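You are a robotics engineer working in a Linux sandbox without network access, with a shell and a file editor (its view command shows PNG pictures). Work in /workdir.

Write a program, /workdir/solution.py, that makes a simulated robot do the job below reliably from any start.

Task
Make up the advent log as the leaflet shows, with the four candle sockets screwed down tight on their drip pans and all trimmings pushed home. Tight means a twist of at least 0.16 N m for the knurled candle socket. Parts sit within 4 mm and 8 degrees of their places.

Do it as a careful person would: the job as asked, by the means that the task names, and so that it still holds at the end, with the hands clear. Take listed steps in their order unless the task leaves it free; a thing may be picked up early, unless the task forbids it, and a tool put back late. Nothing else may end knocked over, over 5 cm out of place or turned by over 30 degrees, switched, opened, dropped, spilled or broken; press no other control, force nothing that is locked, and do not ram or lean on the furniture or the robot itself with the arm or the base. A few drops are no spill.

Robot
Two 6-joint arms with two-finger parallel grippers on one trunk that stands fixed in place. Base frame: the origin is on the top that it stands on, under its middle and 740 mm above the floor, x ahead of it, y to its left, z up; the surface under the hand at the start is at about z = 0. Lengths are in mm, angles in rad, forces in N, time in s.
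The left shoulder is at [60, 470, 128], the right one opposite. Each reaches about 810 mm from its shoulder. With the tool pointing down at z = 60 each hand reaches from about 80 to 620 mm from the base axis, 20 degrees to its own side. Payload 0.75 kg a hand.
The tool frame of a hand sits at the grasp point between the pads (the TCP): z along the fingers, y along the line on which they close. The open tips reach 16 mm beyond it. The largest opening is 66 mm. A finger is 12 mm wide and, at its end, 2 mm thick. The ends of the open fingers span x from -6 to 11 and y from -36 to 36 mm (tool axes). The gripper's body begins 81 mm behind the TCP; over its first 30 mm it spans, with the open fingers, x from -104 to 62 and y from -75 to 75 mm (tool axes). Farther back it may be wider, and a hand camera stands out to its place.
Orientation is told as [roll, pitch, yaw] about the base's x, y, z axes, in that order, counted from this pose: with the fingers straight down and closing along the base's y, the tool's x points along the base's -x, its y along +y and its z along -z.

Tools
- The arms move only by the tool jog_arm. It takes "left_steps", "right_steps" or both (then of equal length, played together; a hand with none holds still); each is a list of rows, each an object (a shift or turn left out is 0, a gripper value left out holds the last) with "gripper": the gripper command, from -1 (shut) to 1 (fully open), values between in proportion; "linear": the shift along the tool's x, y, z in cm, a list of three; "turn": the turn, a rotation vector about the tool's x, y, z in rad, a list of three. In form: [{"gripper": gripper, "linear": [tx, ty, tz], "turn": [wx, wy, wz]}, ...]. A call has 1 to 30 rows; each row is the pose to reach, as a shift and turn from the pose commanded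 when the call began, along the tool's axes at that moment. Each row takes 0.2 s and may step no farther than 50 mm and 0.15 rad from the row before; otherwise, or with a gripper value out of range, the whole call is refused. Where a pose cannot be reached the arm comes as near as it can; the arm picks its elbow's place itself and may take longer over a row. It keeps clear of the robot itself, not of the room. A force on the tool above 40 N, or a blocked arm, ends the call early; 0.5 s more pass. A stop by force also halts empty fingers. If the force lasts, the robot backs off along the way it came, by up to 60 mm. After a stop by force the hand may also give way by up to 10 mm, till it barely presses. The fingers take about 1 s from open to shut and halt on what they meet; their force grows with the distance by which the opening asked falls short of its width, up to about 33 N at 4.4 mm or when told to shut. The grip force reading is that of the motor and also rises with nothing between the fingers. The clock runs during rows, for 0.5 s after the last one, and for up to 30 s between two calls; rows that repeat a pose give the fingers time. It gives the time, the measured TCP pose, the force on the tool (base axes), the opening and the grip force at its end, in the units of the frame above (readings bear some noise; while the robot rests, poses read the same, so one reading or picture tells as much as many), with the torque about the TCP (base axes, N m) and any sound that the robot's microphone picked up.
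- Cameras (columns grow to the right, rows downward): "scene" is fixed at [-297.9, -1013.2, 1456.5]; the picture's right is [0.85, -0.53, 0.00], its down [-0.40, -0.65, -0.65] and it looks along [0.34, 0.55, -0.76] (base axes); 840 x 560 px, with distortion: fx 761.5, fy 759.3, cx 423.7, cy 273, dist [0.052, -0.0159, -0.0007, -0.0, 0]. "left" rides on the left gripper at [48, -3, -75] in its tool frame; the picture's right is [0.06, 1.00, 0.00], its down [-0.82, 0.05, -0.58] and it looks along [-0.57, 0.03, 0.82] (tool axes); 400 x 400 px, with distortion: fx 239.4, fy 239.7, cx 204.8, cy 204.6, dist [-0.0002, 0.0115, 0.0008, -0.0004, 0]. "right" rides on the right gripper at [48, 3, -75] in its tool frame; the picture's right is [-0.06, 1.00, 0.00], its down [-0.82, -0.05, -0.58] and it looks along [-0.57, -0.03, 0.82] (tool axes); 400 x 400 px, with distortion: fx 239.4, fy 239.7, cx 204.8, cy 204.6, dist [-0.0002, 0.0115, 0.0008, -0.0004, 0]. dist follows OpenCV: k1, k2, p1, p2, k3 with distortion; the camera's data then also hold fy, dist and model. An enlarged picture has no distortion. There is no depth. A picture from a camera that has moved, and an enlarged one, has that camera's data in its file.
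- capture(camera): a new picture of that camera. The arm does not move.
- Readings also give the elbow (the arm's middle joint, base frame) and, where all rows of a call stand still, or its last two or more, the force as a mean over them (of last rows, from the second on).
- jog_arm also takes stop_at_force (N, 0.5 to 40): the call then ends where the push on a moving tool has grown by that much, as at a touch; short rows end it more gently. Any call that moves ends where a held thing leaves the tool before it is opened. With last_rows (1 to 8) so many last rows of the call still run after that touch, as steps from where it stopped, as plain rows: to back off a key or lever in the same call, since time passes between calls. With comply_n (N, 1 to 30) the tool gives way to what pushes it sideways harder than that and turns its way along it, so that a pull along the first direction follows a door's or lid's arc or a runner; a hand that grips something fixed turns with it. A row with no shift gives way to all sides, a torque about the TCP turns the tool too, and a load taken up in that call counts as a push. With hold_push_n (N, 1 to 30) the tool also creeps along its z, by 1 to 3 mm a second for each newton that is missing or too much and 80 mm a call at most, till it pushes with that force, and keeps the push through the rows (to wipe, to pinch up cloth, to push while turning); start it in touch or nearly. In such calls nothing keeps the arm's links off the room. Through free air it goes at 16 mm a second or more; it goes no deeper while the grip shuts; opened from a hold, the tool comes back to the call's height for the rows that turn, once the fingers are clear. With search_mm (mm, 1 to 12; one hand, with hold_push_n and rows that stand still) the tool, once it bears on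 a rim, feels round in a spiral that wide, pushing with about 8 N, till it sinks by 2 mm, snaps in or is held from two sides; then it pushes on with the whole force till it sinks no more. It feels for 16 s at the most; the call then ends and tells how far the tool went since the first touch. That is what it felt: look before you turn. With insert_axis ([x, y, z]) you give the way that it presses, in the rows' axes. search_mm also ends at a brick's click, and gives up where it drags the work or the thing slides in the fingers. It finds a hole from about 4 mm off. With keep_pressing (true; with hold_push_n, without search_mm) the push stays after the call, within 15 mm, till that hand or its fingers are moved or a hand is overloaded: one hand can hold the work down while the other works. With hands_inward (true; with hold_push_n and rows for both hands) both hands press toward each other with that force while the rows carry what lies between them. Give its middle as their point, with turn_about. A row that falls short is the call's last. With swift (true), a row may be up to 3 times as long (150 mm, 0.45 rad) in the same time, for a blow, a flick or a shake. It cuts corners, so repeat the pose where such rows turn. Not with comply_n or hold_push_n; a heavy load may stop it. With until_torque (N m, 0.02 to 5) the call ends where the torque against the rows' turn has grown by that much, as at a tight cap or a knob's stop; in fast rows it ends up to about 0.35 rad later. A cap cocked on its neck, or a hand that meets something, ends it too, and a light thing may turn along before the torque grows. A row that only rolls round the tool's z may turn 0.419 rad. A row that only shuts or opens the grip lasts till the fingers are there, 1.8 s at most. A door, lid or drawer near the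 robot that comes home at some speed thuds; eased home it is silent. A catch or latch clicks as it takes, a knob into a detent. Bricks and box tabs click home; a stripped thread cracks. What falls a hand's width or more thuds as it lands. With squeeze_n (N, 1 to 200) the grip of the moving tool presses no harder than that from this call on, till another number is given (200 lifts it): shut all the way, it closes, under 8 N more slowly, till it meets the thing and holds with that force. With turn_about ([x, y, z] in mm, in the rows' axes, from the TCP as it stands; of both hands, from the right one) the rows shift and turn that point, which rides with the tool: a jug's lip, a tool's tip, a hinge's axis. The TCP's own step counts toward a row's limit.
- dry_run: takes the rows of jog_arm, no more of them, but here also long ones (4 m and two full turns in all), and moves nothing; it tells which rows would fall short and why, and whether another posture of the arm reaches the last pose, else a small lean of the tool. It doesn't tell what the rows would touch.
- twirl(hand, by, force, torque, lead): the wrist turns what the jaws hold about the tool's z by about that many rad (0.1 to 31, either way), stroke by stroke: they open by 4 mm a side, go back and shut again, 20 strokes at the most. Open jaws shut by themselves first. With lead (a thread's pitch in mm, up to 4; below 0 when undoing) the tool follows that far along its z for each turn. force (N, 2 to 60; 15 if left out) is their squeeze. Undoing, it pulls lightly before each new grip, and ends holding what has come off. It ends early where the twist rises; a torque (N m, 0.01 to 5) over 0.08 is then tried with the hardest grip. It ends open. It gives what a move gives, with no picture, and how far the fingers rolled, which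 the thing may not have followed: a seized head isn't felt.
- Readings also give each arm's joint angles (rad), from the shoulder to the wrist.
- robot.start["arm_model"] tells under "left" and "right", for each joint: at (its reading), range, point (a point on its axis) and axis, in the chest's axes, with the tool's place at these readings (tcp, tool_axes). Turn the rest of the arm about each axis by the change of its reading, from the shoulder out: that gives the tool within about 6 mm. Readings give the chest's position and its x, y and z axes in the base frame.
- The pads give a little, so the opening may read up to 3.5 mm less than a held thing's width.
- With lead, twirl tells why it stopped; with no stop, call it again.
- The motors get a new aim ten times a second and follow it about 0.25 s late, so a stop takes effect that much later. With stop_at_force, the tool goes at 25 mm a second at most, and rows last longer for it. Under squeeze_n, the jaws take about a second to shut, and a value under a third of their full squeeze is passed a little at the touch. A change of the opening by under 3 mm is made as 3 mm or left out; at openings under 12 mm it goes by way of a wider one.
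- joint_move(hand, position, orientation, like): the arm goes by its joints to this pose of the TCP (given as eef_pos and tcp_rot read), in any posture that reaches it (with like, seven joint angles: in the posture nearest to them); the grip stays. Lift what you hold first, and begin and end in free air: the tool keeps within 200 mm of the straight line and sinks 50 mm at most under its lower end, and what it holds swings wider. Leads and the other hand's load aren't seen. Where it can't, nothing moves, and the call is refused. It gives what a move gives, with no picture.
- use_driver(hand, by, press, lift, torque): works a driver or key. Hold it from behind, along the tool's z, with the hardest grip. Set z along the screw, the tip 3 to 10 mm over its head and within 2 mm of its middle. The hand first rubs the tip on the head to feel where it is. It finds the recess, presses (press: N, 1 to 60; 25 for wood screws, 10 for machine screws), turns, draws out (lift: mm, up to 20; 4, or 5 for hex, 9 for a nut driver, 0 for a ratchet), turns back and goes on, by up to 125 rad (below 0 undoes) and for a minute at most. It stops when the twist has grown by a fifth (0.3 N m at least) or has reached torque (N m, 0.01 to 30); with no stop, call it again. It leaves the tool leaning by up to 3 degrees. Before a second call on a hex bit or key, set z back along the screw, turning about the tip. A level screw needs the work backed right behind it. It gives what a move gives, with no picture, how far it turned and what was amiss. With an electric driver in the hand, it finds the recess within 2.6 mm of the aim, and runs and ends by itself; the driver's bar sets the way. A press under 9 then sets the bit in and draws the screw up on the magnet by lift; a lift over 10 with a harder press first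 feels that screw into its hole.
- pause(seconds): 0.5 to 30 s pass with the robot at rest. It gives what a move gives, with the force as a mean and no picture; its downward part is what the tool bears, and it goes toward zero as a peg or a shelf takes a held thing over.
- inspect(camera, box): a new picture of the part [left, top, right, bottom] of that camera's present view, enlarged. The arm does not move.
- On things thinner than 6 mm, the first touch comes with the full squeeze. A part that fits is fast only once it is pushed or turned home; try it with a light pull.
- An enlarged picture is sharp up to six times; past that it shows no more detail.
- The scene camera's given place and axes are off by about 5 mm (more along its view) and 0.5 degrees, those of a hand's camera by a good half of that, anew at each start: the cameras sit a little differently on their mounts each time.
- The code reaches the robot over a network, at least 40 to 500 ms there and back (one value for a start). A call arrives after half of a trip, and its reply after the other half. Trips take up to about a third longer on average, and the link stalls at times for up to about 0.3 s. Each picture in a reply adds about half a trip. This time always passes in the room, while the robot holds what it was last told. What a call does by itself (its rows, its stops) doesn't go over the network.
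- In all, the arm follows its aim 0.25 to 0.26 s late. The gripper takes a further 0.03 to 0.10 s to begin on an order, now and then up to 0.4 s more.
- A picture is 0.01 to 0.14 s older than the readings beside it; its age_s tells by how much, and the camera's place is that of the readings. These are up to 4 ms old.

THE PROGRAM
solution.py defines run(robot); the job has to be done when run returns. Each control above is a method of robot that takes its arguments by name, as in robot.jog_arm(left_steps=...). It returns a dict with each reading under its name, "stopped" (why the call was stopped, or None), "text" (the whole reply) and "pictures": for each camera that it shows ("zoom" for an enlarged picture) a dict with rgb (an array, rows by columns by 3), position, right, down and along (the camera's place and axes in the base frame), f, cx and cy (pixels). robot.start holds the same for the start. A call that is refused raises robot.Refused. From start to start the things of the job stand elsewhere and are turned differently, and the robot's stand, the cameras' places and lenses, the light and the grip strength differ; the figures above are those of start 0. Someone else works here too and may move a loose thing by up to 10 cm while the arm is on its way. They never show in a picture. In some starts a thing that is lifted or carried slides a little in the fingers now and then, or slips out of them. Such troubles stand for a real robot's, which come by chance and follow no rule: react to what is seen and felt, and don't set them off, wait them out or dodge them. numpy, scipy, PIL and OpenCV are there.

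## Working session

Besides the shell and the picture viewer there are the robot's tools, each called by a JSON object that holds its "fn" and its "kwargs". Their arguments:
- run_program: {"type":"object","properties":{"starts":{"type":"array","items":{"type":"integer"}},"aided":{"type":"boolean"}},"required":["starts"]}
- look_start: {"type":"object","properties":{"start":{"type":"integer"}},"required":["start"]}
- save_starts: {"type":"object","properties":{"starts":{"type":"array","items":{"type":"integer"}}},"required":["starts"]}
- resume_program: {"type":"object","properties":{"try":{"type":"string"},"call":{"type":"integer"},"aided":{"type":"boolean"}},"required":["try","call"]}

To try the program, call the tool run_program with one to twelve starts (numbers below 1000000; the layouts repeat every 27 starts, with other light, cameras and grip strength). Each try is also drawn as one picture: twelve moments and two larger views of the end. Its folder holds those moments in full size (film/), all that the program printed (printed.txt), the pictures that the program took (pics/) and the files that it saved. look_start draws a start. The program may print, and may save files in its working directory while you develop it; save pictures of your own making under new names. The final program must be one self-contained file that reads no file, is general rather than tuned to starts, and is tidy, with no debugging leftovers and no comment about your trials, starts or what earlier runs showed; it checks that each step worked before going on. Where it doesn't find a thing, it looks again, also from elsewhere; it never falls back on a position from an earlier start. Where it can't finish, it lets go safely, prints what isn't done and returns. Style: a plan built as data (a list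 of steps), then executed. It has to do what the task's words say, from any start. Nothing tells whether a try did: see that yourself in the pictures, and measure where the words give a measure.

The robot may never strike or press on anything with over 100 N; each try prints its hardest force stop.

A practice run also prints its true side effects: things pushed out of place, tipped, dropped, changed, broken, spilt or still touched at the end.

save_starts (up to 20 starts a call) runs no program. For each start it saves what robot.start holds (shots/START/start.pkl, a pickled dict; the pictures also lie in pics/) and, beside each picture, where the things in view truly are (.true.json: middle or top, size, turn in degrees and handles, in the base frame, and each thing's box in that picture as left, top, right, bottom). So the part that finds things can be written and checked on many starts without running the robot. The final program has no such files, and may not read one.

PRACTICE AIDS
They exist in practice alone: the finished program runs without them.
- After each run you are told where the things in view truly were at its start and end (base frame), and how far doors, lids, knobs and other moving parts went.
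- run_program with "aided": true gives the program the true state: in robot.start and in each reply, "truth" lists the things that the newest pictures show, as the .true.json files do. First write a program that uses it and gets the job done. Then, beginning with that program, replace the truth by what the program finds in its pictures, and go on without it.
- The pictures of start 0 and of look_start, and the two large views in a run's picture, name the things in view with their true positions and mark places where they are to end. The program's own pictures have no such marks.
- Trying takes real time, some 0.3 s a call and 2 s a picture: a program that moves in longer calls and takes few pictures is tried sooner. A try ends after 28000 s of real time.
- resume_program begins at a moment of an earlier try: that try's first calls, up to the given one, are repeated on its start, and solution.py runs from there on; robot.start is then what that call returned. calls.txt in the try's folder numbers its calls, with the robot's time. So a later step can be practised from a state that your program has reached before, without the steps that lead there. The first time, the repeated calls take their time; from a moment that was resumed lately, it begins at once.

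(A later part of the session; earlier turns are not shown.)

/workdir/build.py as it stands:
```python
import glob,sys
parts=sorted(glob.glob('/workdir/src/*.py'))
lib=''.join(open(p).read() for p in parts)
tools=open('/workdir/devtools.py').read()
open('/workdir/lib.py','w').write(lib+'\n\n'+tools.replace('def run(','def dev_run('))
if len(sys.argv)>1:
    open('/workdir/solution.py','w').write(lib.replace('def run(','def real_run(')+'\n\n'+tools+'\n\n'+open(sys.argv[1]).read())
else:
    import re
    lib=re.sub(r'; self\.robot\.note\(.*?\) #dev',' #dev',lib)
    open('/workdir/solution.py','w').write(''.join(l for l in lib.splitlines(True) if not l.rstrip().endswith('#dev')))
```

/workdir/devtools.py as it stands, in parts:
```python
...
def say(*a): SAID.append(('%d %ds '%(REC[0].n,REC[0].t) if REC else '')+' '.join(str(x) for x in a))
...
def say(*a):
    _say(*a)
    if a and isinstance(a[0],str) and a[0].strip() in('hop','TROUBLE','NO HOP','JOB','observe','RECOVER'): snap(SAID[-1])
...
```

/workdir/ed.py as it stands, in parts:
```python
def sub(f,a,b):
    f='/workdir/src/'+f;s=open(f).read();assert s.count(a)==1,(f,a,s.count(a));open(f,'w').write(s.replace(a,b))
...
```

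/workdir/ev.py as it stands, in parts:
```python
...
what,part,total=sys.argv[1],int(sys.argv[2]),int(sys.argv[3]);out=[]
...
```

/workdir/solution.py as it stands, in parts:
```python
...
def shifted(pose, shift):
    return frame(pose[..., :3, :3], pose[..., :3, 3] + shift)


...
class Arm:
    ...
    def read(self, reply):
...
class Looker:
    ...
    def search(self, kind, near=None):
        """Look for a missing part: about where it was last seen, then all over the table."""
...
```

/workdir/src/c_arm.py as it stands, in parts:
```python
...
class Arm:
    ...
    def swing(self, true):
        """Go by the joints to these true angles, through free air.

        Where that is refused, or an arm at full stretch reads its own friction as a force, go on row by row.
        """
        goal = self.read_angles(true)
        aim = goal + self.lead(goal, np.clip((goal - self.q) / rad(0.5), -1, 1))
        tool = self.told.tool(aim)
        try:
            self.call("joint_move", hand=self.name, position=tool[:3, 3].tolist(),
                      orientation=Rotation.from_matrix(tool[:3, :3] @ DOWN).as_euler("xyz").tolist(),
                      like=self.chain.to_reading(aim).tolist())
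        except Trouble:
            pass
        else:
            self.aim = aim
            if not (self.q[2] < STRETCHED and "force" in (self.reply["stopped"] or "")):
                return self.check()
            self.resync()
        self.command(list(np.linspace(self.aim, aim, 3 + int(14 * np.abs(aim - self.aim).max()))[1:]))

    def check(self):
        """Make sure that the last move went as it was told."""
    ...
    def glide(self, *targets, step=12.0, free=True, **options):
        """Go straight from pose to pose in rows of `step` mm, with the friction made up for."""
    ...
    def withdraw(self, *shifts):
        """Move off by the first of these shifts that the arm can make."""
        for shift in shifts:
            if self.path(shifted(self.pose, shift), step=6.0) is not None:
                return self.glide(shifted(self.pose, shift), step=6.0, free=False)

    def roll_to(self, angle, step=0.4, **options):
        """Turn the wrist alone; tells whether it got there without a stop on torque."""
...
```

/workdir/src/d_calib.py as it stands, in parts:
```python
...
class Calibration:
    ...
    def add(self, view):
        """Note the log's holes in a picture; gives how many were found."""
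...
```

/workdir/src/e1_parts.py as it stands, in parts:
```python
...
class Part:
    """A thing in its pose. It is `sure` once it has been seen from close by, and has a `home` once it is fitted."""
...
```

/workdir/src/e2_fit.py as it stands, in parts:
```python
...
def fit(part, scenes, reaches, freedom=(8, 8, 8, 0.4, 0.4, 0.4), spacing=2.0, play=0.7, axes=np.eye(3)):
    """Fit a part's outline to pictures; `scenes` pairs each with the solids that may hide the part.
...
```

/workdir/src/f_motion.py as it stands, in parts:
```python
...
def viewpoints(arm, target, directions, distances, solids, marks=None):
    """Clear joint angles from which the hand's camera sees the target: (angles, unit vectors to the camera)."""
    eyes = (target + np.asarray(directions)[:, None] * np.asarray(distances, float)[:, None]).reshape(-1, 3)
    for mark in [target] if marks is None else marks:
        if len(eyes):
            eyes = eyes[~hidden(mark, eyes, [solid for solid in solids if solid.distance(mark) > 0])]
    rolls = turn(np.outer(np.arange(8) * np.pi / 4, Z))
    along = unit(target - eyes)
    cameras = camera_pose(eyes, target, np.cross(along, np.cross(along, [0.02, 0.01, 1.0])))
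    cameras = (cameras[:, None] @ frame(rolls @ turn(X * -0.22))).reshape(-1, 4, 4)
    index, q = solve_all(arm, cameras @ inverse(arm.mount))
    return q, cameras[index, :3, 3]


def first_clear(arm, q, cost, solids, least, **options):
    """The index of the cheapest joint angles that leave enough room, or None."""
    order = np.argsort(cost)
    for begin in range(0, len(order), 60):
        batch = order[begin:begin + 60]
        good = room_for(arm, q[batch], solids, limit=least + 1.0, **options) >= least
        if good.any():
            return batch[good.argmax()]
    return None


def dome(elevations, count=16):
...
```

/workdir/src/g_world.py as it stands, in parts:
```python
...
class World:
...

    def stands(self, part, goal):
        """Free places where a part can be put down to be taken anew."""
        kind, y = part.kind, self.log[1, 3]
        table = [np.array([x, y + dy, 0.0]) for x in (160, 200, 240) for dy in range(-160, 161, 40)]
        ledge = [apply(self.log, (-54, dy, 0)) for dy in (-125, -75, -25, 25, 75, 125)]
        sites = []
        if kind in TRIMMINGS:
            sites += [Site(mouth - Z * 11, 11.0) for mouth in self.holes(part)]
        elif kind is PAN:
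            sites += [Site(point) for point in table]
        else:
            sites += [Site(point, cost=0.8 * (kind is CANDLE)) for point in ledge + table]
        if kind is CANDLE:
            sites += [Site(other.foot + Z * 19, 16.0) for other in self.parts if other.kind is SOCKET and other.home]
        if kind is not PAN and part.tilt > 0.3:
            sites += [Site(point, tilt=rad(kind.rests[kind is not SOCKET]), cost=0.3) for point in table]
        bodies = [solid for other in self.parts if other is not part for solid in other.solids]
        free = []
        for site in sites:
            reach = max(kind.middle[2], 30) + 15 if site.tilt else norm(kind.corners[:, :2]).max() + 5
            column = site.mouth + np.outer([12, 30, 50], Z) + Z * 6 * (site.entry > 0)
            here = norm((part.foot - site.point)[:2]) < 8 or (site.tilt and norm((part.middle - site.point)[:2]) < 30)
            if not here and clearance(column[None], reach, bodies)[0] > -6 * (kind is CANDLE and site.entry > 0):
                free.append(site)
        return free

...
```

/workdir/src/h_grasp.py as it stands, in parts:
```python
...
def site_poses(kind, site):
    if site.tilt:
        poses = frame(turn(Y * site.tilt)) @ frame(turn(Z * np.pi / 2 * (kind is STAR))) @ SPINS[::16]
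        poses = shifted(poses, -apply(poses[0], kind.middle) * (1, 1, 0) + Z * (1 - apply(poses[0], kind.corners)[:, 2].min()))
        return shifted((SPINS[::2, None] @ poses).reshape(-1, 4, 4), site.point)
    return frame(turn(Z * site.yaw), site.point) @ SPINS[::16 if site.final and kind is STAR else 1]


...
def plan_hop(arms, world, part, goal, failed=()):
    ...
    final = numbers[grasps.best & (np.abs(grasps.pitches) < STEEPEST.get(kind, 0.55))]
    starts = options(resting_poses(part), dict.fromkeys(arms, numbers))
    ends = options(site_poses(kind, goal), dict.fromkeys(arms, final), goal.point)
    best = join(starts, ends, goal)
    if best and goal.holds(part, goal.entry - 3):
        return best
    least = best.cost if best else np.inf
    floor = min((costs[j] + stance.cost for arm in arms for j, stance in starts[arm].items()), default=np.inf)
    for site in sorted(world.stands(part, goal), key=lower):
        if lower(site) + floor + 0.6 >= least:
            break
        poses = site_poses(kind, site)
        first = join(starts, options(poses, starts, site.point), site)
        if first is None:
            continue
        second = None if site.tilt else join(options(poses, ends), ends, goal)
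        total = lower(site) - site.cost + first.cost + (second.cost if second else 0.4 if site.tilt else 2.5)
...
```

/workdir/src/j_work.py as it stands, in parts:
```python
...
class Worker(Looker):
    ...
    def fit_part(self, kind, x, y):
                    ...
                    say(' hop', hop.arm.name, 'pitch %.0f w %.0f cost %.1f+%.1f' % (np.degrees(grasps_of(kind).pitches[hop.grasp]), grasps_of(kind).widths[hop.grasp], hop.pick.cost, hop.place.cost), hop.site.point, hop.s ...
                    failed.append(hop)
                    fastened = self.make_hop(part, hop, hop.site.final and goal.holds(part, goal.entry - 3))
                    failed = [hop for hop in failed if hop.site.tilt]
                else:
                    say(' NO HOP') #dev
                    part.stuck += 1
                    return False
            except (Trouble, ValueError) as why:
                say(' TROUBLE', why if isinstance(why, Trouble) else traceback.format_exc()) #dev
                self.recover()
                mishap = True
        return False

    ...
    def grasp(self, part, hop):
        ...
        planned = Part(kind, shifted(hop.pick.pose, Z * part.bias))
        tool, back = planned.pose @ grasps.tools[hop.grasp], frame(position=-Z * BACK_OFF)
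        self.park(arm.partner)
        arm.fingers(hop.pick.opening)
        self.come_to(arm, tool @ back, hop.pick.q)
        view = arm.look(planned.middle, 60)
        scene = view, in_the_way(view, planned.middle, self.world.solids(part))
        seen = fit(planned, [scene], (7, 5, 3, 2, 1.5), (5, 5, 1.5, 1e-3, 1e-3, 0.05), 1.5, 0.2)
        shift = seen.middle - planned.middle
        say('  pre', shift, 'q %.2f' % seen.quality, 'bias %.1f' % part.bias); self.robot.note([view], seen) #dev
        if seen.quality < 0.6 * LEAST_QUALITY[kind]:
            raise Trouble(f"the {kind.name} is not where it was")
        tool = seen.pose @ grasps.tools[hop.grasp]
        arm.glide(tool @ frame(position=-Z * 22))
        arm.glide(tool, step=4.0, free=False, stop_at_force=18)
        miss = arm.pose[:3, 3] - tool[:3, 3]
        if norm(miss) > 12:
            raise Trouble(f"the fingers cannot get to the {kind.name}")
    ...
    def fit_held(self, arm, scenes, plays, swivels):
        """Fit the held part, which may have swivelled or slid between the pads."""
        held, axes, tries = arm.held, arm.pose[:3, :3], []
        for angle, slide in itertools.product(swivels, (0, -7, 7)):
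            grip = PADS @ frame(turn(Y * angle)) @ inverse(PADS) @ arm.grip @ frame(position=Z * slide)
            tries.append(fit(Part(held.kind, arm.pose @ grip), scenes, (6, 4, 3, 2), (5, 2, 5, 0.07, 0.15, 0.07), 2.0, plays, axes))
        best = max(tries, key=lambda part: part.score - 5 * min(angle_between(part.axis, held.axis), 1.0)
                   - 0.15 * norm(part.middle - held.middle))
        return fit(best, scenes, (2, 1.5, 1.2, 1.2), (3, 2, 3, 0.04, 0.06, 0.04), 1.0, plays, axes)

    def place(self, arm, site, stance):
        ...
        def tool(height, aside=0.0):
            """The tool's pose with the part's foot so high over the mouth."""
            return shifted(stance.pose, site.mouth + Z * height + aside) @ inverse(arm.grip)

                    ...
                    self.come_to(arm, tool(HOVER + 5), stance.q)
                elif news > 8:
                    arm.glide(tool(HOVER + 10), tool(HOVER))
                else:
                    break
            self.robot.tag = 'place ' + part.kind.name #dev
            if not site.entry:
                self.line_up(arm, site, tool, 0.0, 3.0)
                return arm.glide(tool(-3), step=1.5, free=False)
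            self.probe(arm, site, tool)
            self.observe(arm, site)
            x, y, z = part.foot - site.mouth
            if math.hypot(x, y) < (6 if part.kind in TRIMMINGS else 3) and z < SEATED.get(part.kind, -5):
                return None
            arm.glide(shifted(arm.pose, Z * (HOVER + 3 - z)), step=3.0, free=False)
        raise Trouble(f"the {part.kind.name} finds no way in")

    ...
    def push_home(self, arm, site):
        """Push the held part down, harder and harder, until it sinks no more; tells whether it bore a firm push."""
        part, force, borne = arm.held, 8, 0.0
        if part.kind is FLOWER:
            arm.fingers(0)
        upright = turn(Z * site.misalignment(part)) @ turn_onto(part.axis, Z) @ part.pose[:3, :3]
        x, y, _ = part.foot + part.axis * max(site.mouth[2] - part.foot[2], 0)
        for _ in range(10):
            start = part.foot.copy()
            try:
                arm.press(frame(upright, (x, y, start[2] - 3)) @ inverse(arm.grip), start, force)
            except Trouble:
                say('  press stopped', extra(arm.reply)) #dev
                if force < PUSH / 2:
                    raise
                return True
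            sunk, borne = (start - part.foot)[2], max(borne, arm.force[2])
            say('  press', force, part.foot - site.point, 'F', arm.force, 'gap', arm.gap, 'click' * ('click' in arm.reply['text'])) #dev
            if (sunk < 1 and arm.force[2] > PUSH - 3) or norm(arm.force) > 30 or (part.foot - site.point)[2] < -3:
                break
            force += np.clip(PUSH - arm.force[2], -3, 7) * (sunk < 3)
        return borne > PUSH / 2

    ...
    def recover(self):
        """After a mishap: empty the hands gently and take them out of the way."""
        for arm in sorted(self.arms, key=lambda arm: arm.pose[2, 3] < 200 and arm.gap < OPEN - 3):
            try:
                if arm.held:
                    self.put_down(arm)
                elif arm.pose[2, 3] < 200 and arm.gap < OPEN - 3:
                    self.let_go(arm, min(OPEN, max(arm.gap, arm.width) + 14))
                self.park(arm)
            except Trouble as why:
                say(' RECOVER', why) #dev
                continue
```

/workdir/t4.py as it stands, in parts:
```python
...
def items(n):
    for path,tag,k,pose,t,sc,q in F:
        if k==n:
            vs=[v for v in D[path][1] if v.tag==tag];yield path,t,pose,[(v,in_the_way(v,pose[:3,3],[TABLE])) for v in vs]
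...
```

```bash
cd /workdir; cp -r src bak/src6; python3 build.py; python3 -m pyflakes solution.py 2>&1 | head; python3 -m py_compile solution.py; cat > lint.py <<'E'
import ast,re,collections,sys
s=open('/workdir/solution.py').read();t=ast.parse(s)
words=collections.Counter(re.findall(r'[A-Za-z_]\w*',s))
for n in ast.walk(t):
    if isinstance(n,(ast.FunctionDef,ast.ClassDef)) and words[n.name]<2 and n.name!='run' and not n.name.startswith('__'): print('unused def',n.name,n.lineno)
    if isinstance(n,ast.FunctionDef):
        st={};ld=set()
        for m in ast.walk(n):
            if isinstance(m,ast.Name):
                if isinstance(m.ctx,ast.Store): st.setdefault(m.id,m.lineno)
                else: ld.add(m.id)
            if isinstance(m,ast.ExceptHandler) and m.name: st.setdefault(m.name,m.lineno)
            if isinstance(m,ast.arg) and m.arg!='self': st.setdefault(m.arg,m.lineno)
        for k,l in st.items():
            if k not in ld and k!='_': print('unused local',n.name,k,l)
    if isinstance(n,ast.Attribute) and isinstance(n.ctx,ast.Store) and words[n.attr]<2: print('unused attr',n.attr,n.lineno)
for n in t.body:
    if isinstance(n,ast.Assign):
        for m in ast.walk(n):
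            if isinstance(m,ast.Name) and isinstance(m.ctx,ast.Store) and words[m.id]<2: print('unused global',m.id)
print('long lines',[(i+1,len(l)) for i,l in enumerate(s.split('\n')) if len(l)>130], 'lines',s.count('\n'))
print([l for l in s.split('\n') if re.search(r'\bsay\(|\.tag\b|#dev|\.note\(',l)])
E
python3 lint.py; cat src/d_calib.py src/e1_parts.py
```

```text
python3.13: No module named pyflakes
unused local stands goal 1336
unused local fit_part why 1975
unused local grasp shift 2032
unused local recover why 2269
long lines [(2101, 132)] lines 2299
[]


# -------------------------------------------------------------- calibration

LOG_HOLES = np.array([[-50, -178, 0], [-50, -100, 0], [-50, 0, 0], [-50, 100, 0], [-50, 178, 0],
                      [50, -100, 0], [50, 0, 0], [50, 100, 0]], float)
LOG_HEIGHT = 36.2
LOG_LEAN = frame(turn(rad([-0.1, -0.3, 0])))


def disc(size):
    size = int(size) | 1
    return cv2.getStructuringElement(cv2.MORPH_ELLIPSE, (size, size))


def dark_dots(view, distance):
    """Pixel centres of drilled holes: small dark spots with bare wood all round."""
    width = 6.5 * view.f / distance
    rgb = cv2.GaussianBlur(view.rgb.astype("f"), (0, 0), 0.6)
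    darkness = 1 - rgb[..., 0] / np.maximum(cv2.morphologyEx(rgb[..., 0], cv2.MORPH_CLOSE, disc(2 * width + 5)), 1)
    labels, _ = ndimage.label(darkness > 0.33)
    dots = []
    for label, (rows, columns) in enumerate(ndimage.find_objects(labels), 1):
        top, bottom, left, right = rows.start - 4, rows.stop + 4, columns.start - 4, columns.stop + 4
        if min(top, left) < 0 or max(bottom, right) > len(rgb):
            continue
        window = np.s_[top:bottom, left:right]
        spot = (labels[window] == label).astype("u1")
        ring = rgb[window][cv2.dilate(spot, disc(9)) > cv2.dilate(spot, disc(5))]
        wood = (ring[:, 0] > 1.3 * ring[:, 2]) & (ring[:, 0] > 0.75 * np.median(ring[:, 0])) & (ring[:, 0] > 90)
        if spot.sum() < 3 or wood.mean() < 0.93 or darkness[window].max() < 0.42:
            continue
        weight = np.clip(darkness[window] - 0.08, 0, 0.45) * cv2.dilate(spot, disc(3))
        dots.append(np.add(ndimage.center_of_mass(weight)[::-1], (left, top)))
    return np.array(dots).reshape(-1, 2)


def match_pattern(points, pattern, near, reach, tolerance, swivel=0.35):
    """The flat pose, not far from `near`, that lays the most of a pattern on the points."""
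    best, best_score = None, 0
    expected = apply(near, pattern)[:, :2]
    for (i, j), (k, m) in itertools.product(itertools.combinations(range(len(pattern)), 2),
                                            itertools.permutations(range(len(points)), 2)):
        a, b = expected[j] - expected[i], points[m, :2] - points[k, :2]
        yaw = math.atan2(a[0] * b[1] - a[1] * b[0], a @ b)
        if abs(yaw) > swivel or abs(norm(a) - norm(b)) > tolerance:
            continue
        pose = frame(turn(Z * yaw) @ near[:3, :3], near[:3, 3])
        pose[:2, 3] += (points[k, :2] + points[m, :2]) / 2 - apply(pose, (pattern[i] + pattern[j]) / 2)[:2]
        shift = norm(pose[:3, 3] - near[:3, 3])
        misses = norm(apply(pose, pattern)[:, None, :2] - points[:, :2]).min(1)
        score = np.clip(1.5 - misses / tolerance, 0, 1).sum() - 0.3 * shift / reach
        if shift < reach and score > best_score:
            best, best_score = pose, score
    return best, best_score


class Calibration:
    """Finds the joints' zero errors, the cameras' mounts and the log's pose from pictures of its holes."""

    def __init__(self, arms):
        self.arms = list(arms)
        self.log = flat(375, 30, 0, LOG_HEIGHT)
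        self.sightings = []
        self.values = np.zeros(3 + 22 * len(self.arms))

    def add(self, view):
        """Note the log's holes in a picture; gives how many were found."""
        dots = dark_dots(view, norm(view.pose[:3, 3] - self.log[:3, 3]))
        known = sum(seen.arm is view.arm for seen, _, _ in self.sightings)
        points = view.on_level(dots, self.log[2, 3])
        reach, tolerance, least = (120, 12, 6) if known == 0 else (60, 9, 5) if known < 4 else (15, 4, 2)
        pose, _ = match_pattern(points, LOG_HOLES, self.log, reach, tolerance)
        if pose is None:
            return 0
        misses = norm(apply(pose, LOG_HOLES)[:, None] - points)
        found = misses.min(1) < 1.5 * tolerance
        if found.sum() < least:
            return 0
        self.sightings.append((view, LOG_HOLES[found], dots[misses.argmin(1)[found]]))
        self.solve()
        return found.sum()

    def use(self, values):
        self.log = flat(378 + 40 * values[0], 30 + 60 * values[1], 0.1 * values[2], LOG_HEIGHT) @ LOG_LEAN
        for arm, own in zip(self.arms, values[3:].reshape(-1, 22)):
            arm.zero = rad([0.8, 0.4, 0.4, 3, 2, 3]) * own[:6]
            arm.mount = nudged(arm.told_mount, np.r_[2.5 * own[6:9], rad(0.3) * own[9:12]])
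            arm.flex = rad(own[12:15] * [0.02, 0.04, 0.1] + [0.036, -0.03, 0]) @ np.eye(6)[[1, 2, 4]]
            arm.gain = rad(own[15:17] * 0.08 - [0.16, 0.05]) @ np.eye(6)[[1, 2]]
            arm.chain.shoulder = arm.told.shoulder + own[17:20] * [2, 2.5, 1]
            arm.chain.footing = turn(np.r_[rad(0.15) * own[20:22], 0])

    def misses(self, values):
        """How far each hole lies from where it is expected (mrad)."""
        self.use(values)
        misses = []
        for arm in self.arms:
            own = [sighting for sighting in self.sightings if sighting[0].arm is arm]
            if own:
                cameras = arm.chain.tool(arm.true_angles(np.array([view.q for view, _, _ in own]))) @ arm.mount
                for to_camera, (view, holes, dots) in zip(inverse(cameras) @ self.log, own):
                    local = apply(to_camera, holes)
                    misses.append(1000 * (local[:, :2] / local[:, 2:] - (dots - view.centre) / view.f))
        return np.concatenate(misses)

    def solve(self):
        def residuals(values):
            misses = self.misses(values) / 1.3
            return np.r_[(misses / (1 + (norm(misses)[:, None] / 3) ** 2) ** 0.25).ravel(), values]

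        self.values = least_squares(residuals, self.values, method="lm", xtol=1e-4, ftol=1e-4).x
        self.use(self.values)


# -------------------------------------------------------------------- parts

BRASS, RED, GREEN, SCALES, WOOD, PLANK, PAPER, CREASE = range(8)
NEAR, FAR, ROUND = 1, -1, 0


@dataclass
class Grip:
    """Where a part may be held; one that costs nothing also serves to fit it.

    The fingers close along the part's y, tipped by one of `skews` toward its axis and turned by one of `spins` about it.
    """
    height: float
    width: float
    cost: float = 0.0
    skews: tuple = (0,)
    spins: tuple = (0,)


class Kind:
    """A sort of thing, as convex pieces stacked along its z from the foot: (material, profile or corners).

    `middle` is the height and `size` the radius of its coloured body, `rests` the tilts at which it
    may lie (degrees). A dish is told by its `circles` instead of its outline: (height, radius, the
    half that shows, material).
    """

    def __init__(self, name, pieces, middle=0.0, size=0.0, rests=(), grips=(), seen=None, circles=()):
        self.name, self.middle, self.size, self.rests, self.grips = name, Z * middle, size, rests, grips
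        self.materials = [material for material, _ in pieces]
        self.colour = self.materials[-1]
        fine, coarse = ([rings(shape, count) if len(shape[0]) == 2 else np.array(shape, float) for shape in shapes]
                        for shapes, count in (([seen] if seen else [s for _, s in pieces], 40),
                                              ([s for _, s in pieces], 12)))
        self.pieces, self.solids = fine, [Solid(corners) for corners in coarse]
        self.circles = circles
        self.corners = np.concatenate(coarse)
        self.height = self.corners[:, 2].max()
        self.balls = np.c_[self.corners, np.zeros(len(self.corners))]


def star_point(k, centre=68.0, long=24.0, short=10.3, half=5.0):
    angles = 2 * np.pi * (k + np.array([-0.5, 0, 0.5, 0])) / 5
    return [(r * np.sin(a), y, centre + r * np.cos(a)) for a, r in zip(angles, (short, long, short, 0))
            for y in (-half, half)]


def slab(name, length, width, thickness):
    corners = list(itertools.product((-length / 2, length / 2), (-width / 2, width / 2), (thickness, 0)))
    return Kind(name, [(PLANK, corners)], thickness, seen=corners[::2])


STEM = [(WOOD, [(0, 1.7), (3, 3), (18, 3)]), (WOOD, [(18, 7.4), (27, 7.4)])]
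STEM_GRIPS = [Grip(22, 14.8, 0.6), Grip(10, 6, 1.0)]
STAR_GRIPS = [Grip(height, width, cost, spins=(90, 78, 102, 66, 114, 54, 126))
              for height, width, cost in ((38, 6, 0.6), (22, 14.8, 0.8), (10, 6, 1.2))]
BALL = [(43 - 14.8 * np.cos(a), 14.8 * np.sin(a)) for a in np.linspace(0.2, 3.0, 11)]
PAN = Kind("drip pan", [(BRASS, [(0, 8), (4, 27), (11, 27)])], 6, 27, (0, 30), [Grip(7.5, 54)],
           circles=[(11, 26.7, FAR, BRASS), (11, 26.4, NEAR, CREASE), (4.2, 27, NEAR, CREASE), (3.8, 25, FAR, CREASE),
                    (1.5, 3.35, ROUND, CREASE)])
SOCKET = Kind("socket", [(BRASS, [(0, 8.1), (10.5, 8.1)]), (BRASS, [(10.5, 8.3), (14.3, 13), (23, 13.7), (35, 13.1)])],
              21, 14, (90, 0, 180), [Grip(23, 27.4), Grip(4, 16.2, 0.6), Grip(17.5, 35, 0.3, (-90, 90))])
CANDLE = Kind("candle", [(RED, [(0, 10.5), (91.5, 10.5), (102, 1.5)])], 58, 11, (0, 90),
              [Grip(56, 21), Grip(80, 21, 0.6), Grip(14, 21, 1.0)])
TREE = Kind("tree", STEM + [(GREEN, [(36, 15.5), (38.5, 16), (93.5, 1.7)])], 54, 13, (0, 104, 40),
            [Grip(42, 32), Grip(58, 25, 0.6), Grip(72, 17.5, 1.0)] + STEM_GRIPS)
STAR = Kind("star", STEM + [(WOOD, [(27, 3), (58, 3)])] + [(BRASS, star_point(k)) for k in range(5)], 68, 14,
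            (0, 92, 40), [Grip(70, 10)] + STAR_GRIPS)
CONE = Kind("pine cone", STEM + [(SCALES, [(27.5, 12), (33.5, 16.8), (43, 17.6), (57, 13.7), (67, 5.3)])], 46, 17,
            (0, 90, 40, 118),
            [Grip(42, 35), Grip(42, 37, 0.5, (-25, 25)), Grip(44.5, 41, 0.9, (-50, 50))] + STEM_GRIPS)
BAUBLE = Kind("bauble", STEM + [(RED, BALL)], 43, 14, (0, 73, 40),
              [Grip(43, 29.6), Grip(43, 29.6, 0.4, (-22, 22, -44, 44))] + STEM_GRIPS)
FLOWER = Kind("poinsettia", STEM + [(RED, [(35, 6), (41, 23.6), (48, 13)])], 42, 22, (0, 58, 150, 180),
              [Grip(41, 50)] + STEM_GRIPS)
STOCK = {PAN: 4, SOCKET: 4, CANDLE: 4, TREE: 2, STAR: 1, CONE: 2, BAUBLE: 2, FLOWER: 1}
LEFT_BOARD, RIGHT_BOARD = slab("left board", 275, 192, 18), slab("right board", 275, 168, 18)
CARD = [(x, y, z) for x, z in ((0, 0), (148.5, 258)) for y in (-210, 210)]
LEAFLET = Kind("leaflet", [(PAPER, CARD + [(x + 5, y, z) for x, y, z in CARD]),
                           (PAPER, [(x, y, z) for x, z in ((0, 0), (148.5, 258), (200, 0)) for y in (-120, 120)])], seen=CARD)


@dataclass(eq=False)
class Part:
    """A thing in its pose. It is `sure` once it has been seen from close by, and has a `home` once it is fitted."""
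    kind: Kind
    pose: np.ndarray
    score: float = 0.0
    quality: float = 0.0
    bias: float = 0.0
    sure: bool = False
    home: bool = False
    stuck: int = 0

    @property
    def middle(self):
        return apply(self.pose, self.kind.middle)

    @property
    def foot(self):
        return self.pose[:3, 3]

    @property
    def axis(self):
        return self.pose[:3, 2]

    @property
    def tilt(self):
        return angle_between(self.axis, Z)

    @property
    def solids(self):
        return [solid.at(self.pose) for solid in self.kind.solids]
```

```bash
cd /workdir; cat > x1.py <<'E'
from ed import *
sub('g_world.py','def stands(self, part, goal):','def stands(self, part):')
sub('h_grasp.py','world.stands(part, goal)','world.stands(part)')
sub('j_work.py',"""            except (Trouble, ValueError) as why:
                say(' TROUBLE', why if isinstance(why, Trouble) else traceback.format_exc()) #dev
""","""            except (Trouble, ValueError):
                say(' TROUBLE', last_error()) #dev
""")
sub('j_work.py',"""            except Trouble as why:
                say(' RECOVER', why) #dev
""","""            except Trouble:
                say(' RECOVER', last_error()) #dev
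""")
sub('j_work.py',"""        shift = seen.middle - planned.middle
        say('  pre', shift,""","""        say('  pre', seen.middle - planned.middle,""")
sub('j_work.py',"""        if site.tilt:
            return arm.glide(tool(-3), step=2.0, free=False)
""","""        if site.tilt:
            arm.glide(tool(-3), step=2.0, free=False)
            return
""")
sub('j_work.py',"""                return arm.glide(tool(-3), step=1.5, free=False)
""","""                arm.glide(tool(-3), step=1.5, free=False)
                return
""")
sub('j_work.py',"""-5):
                return None
""","""-5):
                return
""")
sub('j_work.py',"""        best = max(tries, key=lambda part: part.score - 5""","""        best = max(tries, key=lambda part: part.score - 5""")
sub('j_work.py',"""            tries.append(fit(Part(held.kind, arm.pose @ grip), scenes, (6, 4, 3, 2), (5, 2, 5, 0.07, 0.15, 0.07), 2.0, plays, axes))
""","""            guess = Part(held.kind, arm.pose @ grip)
            tries.append(fit(guess, scenes, (6, 4, 3, 2), (5, 2, 5, 0.07, 0.15, 0.07), 2.0, plays, axes))
""")
sub('c_arm.py',"""                return self.glide(shifted(self.pose, shift), step=6.0, free=False)
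""","""                self.glide(shifted(self.pose, shift), step=6.0, free=False)
                return
""")
sub('c_arm.py',"""                return self.check()
""","""                self.check()
                return
""")
sub('f_motion.py','"""Clear joint angles from which the hand\'s camera sees the target: (angles, unit vectors to the camera)."""','"""Joint angles from which the hand\'s camera sees the target, and the camera\'s places."""')
sub('e1_parts.py',"        self.balls = np.c_[self.corners, np.zeros(len(self.corners))]\n","") if open('solution.py').read().count('.balls')<2 else print('balls used')
E
python3 - < x1.py; cat >> devtools.py <<'E'
def last_error():
    import sys
    e=sys.exception()
    return str(e) if isinstance(e,Trouble) else traceback.format_exc()
E
python3 build.py; python3 lint.py; python3 build.py full.py; grep -n 'stands(' pl.py ho.py ev.py; cat src/e2_fit.py | head -200
```

```text
long lines [] lines 2302
[]


# ------------------------------------------------------------------- seeing

def ramp(values, low, high):
    return np.clip((values - low) / (high - low), 0, 1)


def blur(image, sigma):
    return cv2.GaussianBlur(image, (0, 0), max(sigma, 0.3))


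def grey_of(views):
    """The colour cast of a camera, from the grey table top in its pictures."""
    logs = np.log(np.concatenate([view.rgb[:140:4, ::4].reshape(-1, 3) for view in views]) + 4.0)
    ratios = -np.diff(logs[(logs.min(1) > 4.2) & (logs.max(1) < 5.4)], axis=1)
    ratios = ratios[(ratios[:, 1] < np.percentile(ratios[:, 1], 15) + 0.12) & (ratios[:, 0] < 0.4)]
    return np.median(ratios, 0)


def tints(logs, view):
    """Red over green, and green over blue, without the camera's cast."""
    return np.moveaxis(-np.diff(logs, axis=2) - view.arm.grey, 2, 0).astype("f")


def roughness(grey, scale):
    """Texture that runs both ways, so that plain edges do not count."""
    down, across = np.gradient(blur(grey, 0.45 * scale) * max(scale, 1))
    xx, yy, xy = (blur(product, max(2.2 * scale, 1.6)) for product in (across ** 2, down ** 2, across * down))
    return np.sqrt(np.maximum((xx + yy) / 2 - np.hypot((xx - yy) / 2, xy), 0)) / np.clip(scale / 1.3, 0.55, 1)


def materials(view, distance):
    """For each pixel: its tones, and how much it looks like each material (0 to 255)."""
    if view.maps is None:
        scale = float(view.f / distance)
        rgb = blur(view.rgb.astype("f"), max(0.6, 0.15 * scale))
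        logs, soft = np.log(rgb + 6), np.log(blur(rgb, 0.8 * scale) + 6)
        (warm, yellow), (soft_warm, soft_yellow) = tints(logs, view), tints(soft, view)
        gleam = cv2.morphologyEx(logs[..., 1], cv2.MORPH_TOPHAT, disc(3 * scale + 2))
        brass = np.maximum.reduce([ramp(yellow, 0.48, 0.72), ramp(rgb[..., 1], 236, 248),
                                   ramp(yellow - 1.5 * warm, 0.2, 0.35) * ramp(rgb[..., 0], 170, 220),
                                   ramp(gleam, 0.1, 0.25) * ramp(rgb[..., 1], 140, 180)])
        red = ramp(warm - yellow, 0.1, 0.28) * ramp(warm, 0.15, 0.3)
        green = ramp(-soft_warm, 0.03, 0.16)
        scales = (ramp(roughness(logs[..., 1], scale), 0.04, 0.085) * (1 - ramp(soft_yellow, 0.2, 0.36))
                  * (1 - blur(red, 0.8 * scale)) * (1 - green) * (1 - ramp(soft[..., 1], 4.9, 5.2)))
        scales = cv2.erode(blur(ramp(scales, 0.1, 0.7).astype("f"), 0.8 * scale), disc(14 * scale))
        scales = cv2.dilate(scales, disc(11.5 * scale))
        plank = ramp(yellow, 0.1, 0.2) * ramp(warm, 0.04, 0.11) * (1 - ramp(yellow, 0.7, 0.9)) * (1 - red)
        stem_warm, stem_yellow = tints(np.log(blur(rgb, 0.35 * scale) + 6), view)
        stem = (ramp(stem_warm - 0.5 * stem_yellow, 0.035, 0.07) * ramp(stem_yellow - 0.8 * stem_warm, 0.0, 0.07)
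                * (1 - ramp(stem_yellow, 0.6, 0.8)))
        paper = (1 - ramp(yellow, 0.12, 0.25)) * ramp(logs[..., 1], 4.6, 5.0)
        tones = np.dstack([logs.mean(2), 2.5 * warm, 2.5 * yellow])
        view.maps = tones, (255 * np.array([brass, red, green, scales, stem, plank, paper, plank]) + 0.5).astype("u1")
    return view.maps


def circle_points(kind, pose, view, spacing):
    """Points on those edges of a dish that show: places, normals in the picture, materials."""
    eye, found = apply(inverse(pose), view.pose[:3, 3]), []
    for height, radius, half, material in kind.circles:
        points = rings([(height, radius)], int(2 * np.pi * radius / spacing) + 12)
        facing = np.sum(points[:, :2] * (eye - points)[:, :2], 1)
        shows = half * facing >= 0
        if material == CREASE and height < kind.height and half != NEAR:
            rim = points + (eye - points) * (kind.height - height) / max(eye[2] - height, 1.0)
            shows &= norm(rim[:, :2]) < norm(kind.corners[:, :2]).max() - 2
        pixels = view.project(apply(pose, points))
        normals = unit((np.roll(pixels, -1, 0) - np.roll(pixels, 1, 0))[:, ::-1] * (-1, 1))
        found.append((apply(pose, points[shows]), normals[shows], np.full(shows.sum(), material)))
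    return [np.concatenate(column) for column in zip(*found)]


def silhouette_points(kind, pose, view, spacing):
    """Points on the outlines of a part's pieces that its other pieces leave free."""
    eye = apply(inverse(pose), view.pose[:3, 3])
    step = spacing * view.f / norm(eye - kind.middle)
    hulls, found = [], []
    for piece in kind.pieces:
        places = apply(pose, piece)
        pixels = view.project(places)
        order = cv2.convexHull(pixels.astype("f"), returnPoints=False)[:, 0]
        order = np.r_[order, order[0]]
        edges = np.diff(pixels[order], axis=0)
        run = np.r_[0, np.cumsum(norm(edges))]
        count = int(np.clip(run[-1] / step, 3, 400))
        at = (np.arange(count) + 0.5) * run[-1] / count
        edge = np.searchsorted(run, at) - 1
        share = ((at - run[edge]) / (run[edge + 1] - run[edge]))[:, None]
        normals = unit(edges[:, ::-1] * (1, -1))
        hulls.append((normals, np.sum(normals * pixels[order[:-1]], 1)))
        found.append((places[order[edge]] * (1 - share) + places[order[edge + 1]] * share, normals[edge]))
    owner = np.repeat(np.arange(len(found)), [len(places) for places, _ in found])
    places, normals = (np.concatenate(column) for column in zip(*found))
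    pixels, material = view.project(places), np.array(kind.materials)[owner]
    seen = np.ones(len(places), bool)
    for j, (sides, offsets) in enumerate(hulls):
        inside = ((pixels + normals * 0.5 * step / spacing) @ sides.T < offsets).all(1) & (owner != j)
        low, high = kind.pieces[j][:, 2].min(), kind.pieces[j][:, 2].max()
        nearer = np.where(owner < j, eye[2] > low, eye[2] < high)
        seen &= ~(inside & (nearer | (material == kind.materials[j])))
    return places[seen], normals[seen], material[seen]


def outline(kind, pose, view, solids, spacing):
    """Points on the visible edges of a part: places, pixels, outward normals, materials."""
    places, normals, material = (circle_points if kind.circles else silhouette_points)(kind, pose, view, spacing)
    pixels = view.project(places)
    seen = np.all((pixels > 2) & (pixels < len(view.rgb) - 3), 1)
    if seen.any():
        seen[seen] = ~hidden(places[seen], view.pose[:3, 3], solids, -0.5)
    return places[seen], pixels[seen], normals[seen], material[seen]


def edge_evidence(view, distance, pixels, normals, material, reach):
    """For each outline point: how far out along its normal the best edge lies (mm), and how good it is."""
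    tones, layers = materials(view, distance)
    scale, step = view.f / distance, reach / 8
    narrow, middling, wide = (int(np.clip(round(max(mm, px / scale) / step), least, 24))
                              for mm, px, least in ((0.7, 1.3, 2), (1.5, 2.5, 3), (3.0, 3.5, 4)))
    offsets = (np.arange(-8 - wide, 8 + wide) + 0.5) * step
    lines = (pixels[:, None] + normals[:, None] * offsets[:, None] * scale).astype("f")
    samples = np.zeros(lines.shape[:2] + (4,), "f")
    samples[..., 1:] = cv2.remap(tones, lines, None, cv2.INTER_LINEAR, borderMode=cv2.BORDER_REPLICATE)
    for m in np.unique(material):
        samples[material == m, :, 0] = cv2.remap(layers[m], lines[material == m], None, cv2.INTER_LINEAR) / 255
    total = np.cumsum(np.concatenate([0 * samples[:, :1], samples], 1), 1)

    def mean(width):
        return (total[:, wide + width:wide + width + 17] - total[:, wide:wide + 17]) / width

    inner, outer = ramp(mean(-wide)[..., 0], 0.15, 0.7), mean(middling)[..., 0]
    contrast = norm((mean(narrow) - mean(-narrow))[..., 1:])
    contrast = np.where((material == SCALES)[:, None], 0.6, contrast / (contrast + 0.3))
    plain = (material == PAPER)[:, None]
    evidence = inner * np.where(plain, 0.2 * (1 - outer) + 0.8 * contrast, (1 - 0.7 * outer) * (0.4 + 0.7 * contrast))
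    evidence = np.where((material == CREASE)[:, None], contrast - 0.3, evidence - np.where(plain, 0.18, 0.25))
    best = (evidence[:, 1:-1] - 0.1 * (np.arange(-7, 8) / 8) ** 2).argmax(1) + 1
    before, peak, after = (evidence[np.arange(len(best)), best + k] for k in (-1, 0, 1))
    fine = np.clip(0.5 * (after - before) / np.maximum(2 * peak - before - after, 1e-3), -1, 1)
    return (best - 8 + fine) * step, peak


def in_the_way(view, point, solids):
    solids = list(solids) + finger_solids(view.tool, view.gap)
    return [solid for solid in solids if solid.hides(point[None], view.pose[:3, 3], 50.0)[0]]


def fit(part, scenes, reaches, freedom=(8, 8, 8, 0.4, 0.4, 0.4), spacing=2.0, play=0.7, axes=np.eye(3)):
    """Fit a part's outline to pictures; `scenes` pairs each with the solids that may hide the part.

    `freedom` is how far the part may shift along and turn about `axes`, `play` how far each picture may be off (mm).
    """
    kind, count = part.kind, 6 + 2 * len(scenes)
    centred = frame(position=kind.middle)
    pose, slips = part.pose @ centred, np.zeros((len(scenes), 2))
    anchor, both = pose, np.kron(np.eye(2), axes)
    stiffness = np.diag(1 / np.square(np.r_[freedom, np.repeat(play * np.ones(len(scenes)), 2)]))
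    stiffness[:6, :6] = both @ stiffness[:6, :6] @ both.T
    for reach in reaches:
        table = [np.zeros((0, count + 3))]
        for k, (view, solids) in enumerate(scenes):
            places, pixels, normals, material = outline(kind, pose @ inverse(centred), view, solids, spacing)
            if len(places) < 3:
                continue
            local = (places - view.pose[:3, 3]) @ view.pose[:3, :3]
            depth = local[:, 2].mean()
            miss, good = edge_evidence(view, depth, pixels + slips[k] * view.f / depth, normals, material, reach)
            push = np.c_[normals, -np.sum(normals * local[:, :2], 1) / local[:, 2]] @ view.pose[:3, :3].T
            ragged = (material == kind.colour) & (kind in (TREE, CONE, FLOWER))
            table.append(np.c_[push, np.cross(places - pose[:3, 3], push), np.kron(np.eye(len(scenes))[k], normals),
                               miss, good, np.where(ragged, 8.0, 1.0)])
        table = np.concatenate(table)
        rows, (miss, good, rough) = table[:, :count], table[:, count:].T
        drift = np.r_[pose[:3, 3] - anchor[:3, 3], turn_vector(pose[:3, :3] @ anchor[:3, :3].T), slips.ravel()]
        change = np.zeros(count)
        for tight in (1.0, 0.5, 0.25):
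            spread = (tight * reach) ** 2 + 0.1 * rough
            weight = np.maximum(good, 0) * spacing / (spread + (miss - rows @ change) ** 2) / 3
            change = np.linalg.solve((rows.T * weight) @ rows + stiffness, (rows.T * weight) @ miss - stiffness @ drift)
        pose, slips = nudged(pose, change), slips + change[6:].reshape(-1, 2)
    agreement = np.where(good > 0, good / (1 + (miss - rows @ change) ** 2 / rough), good).sum()
    return Part(kind, pose @ inverse(centred), agreement * spacing / len(scenes), agreement / (len(good) + 5))
```

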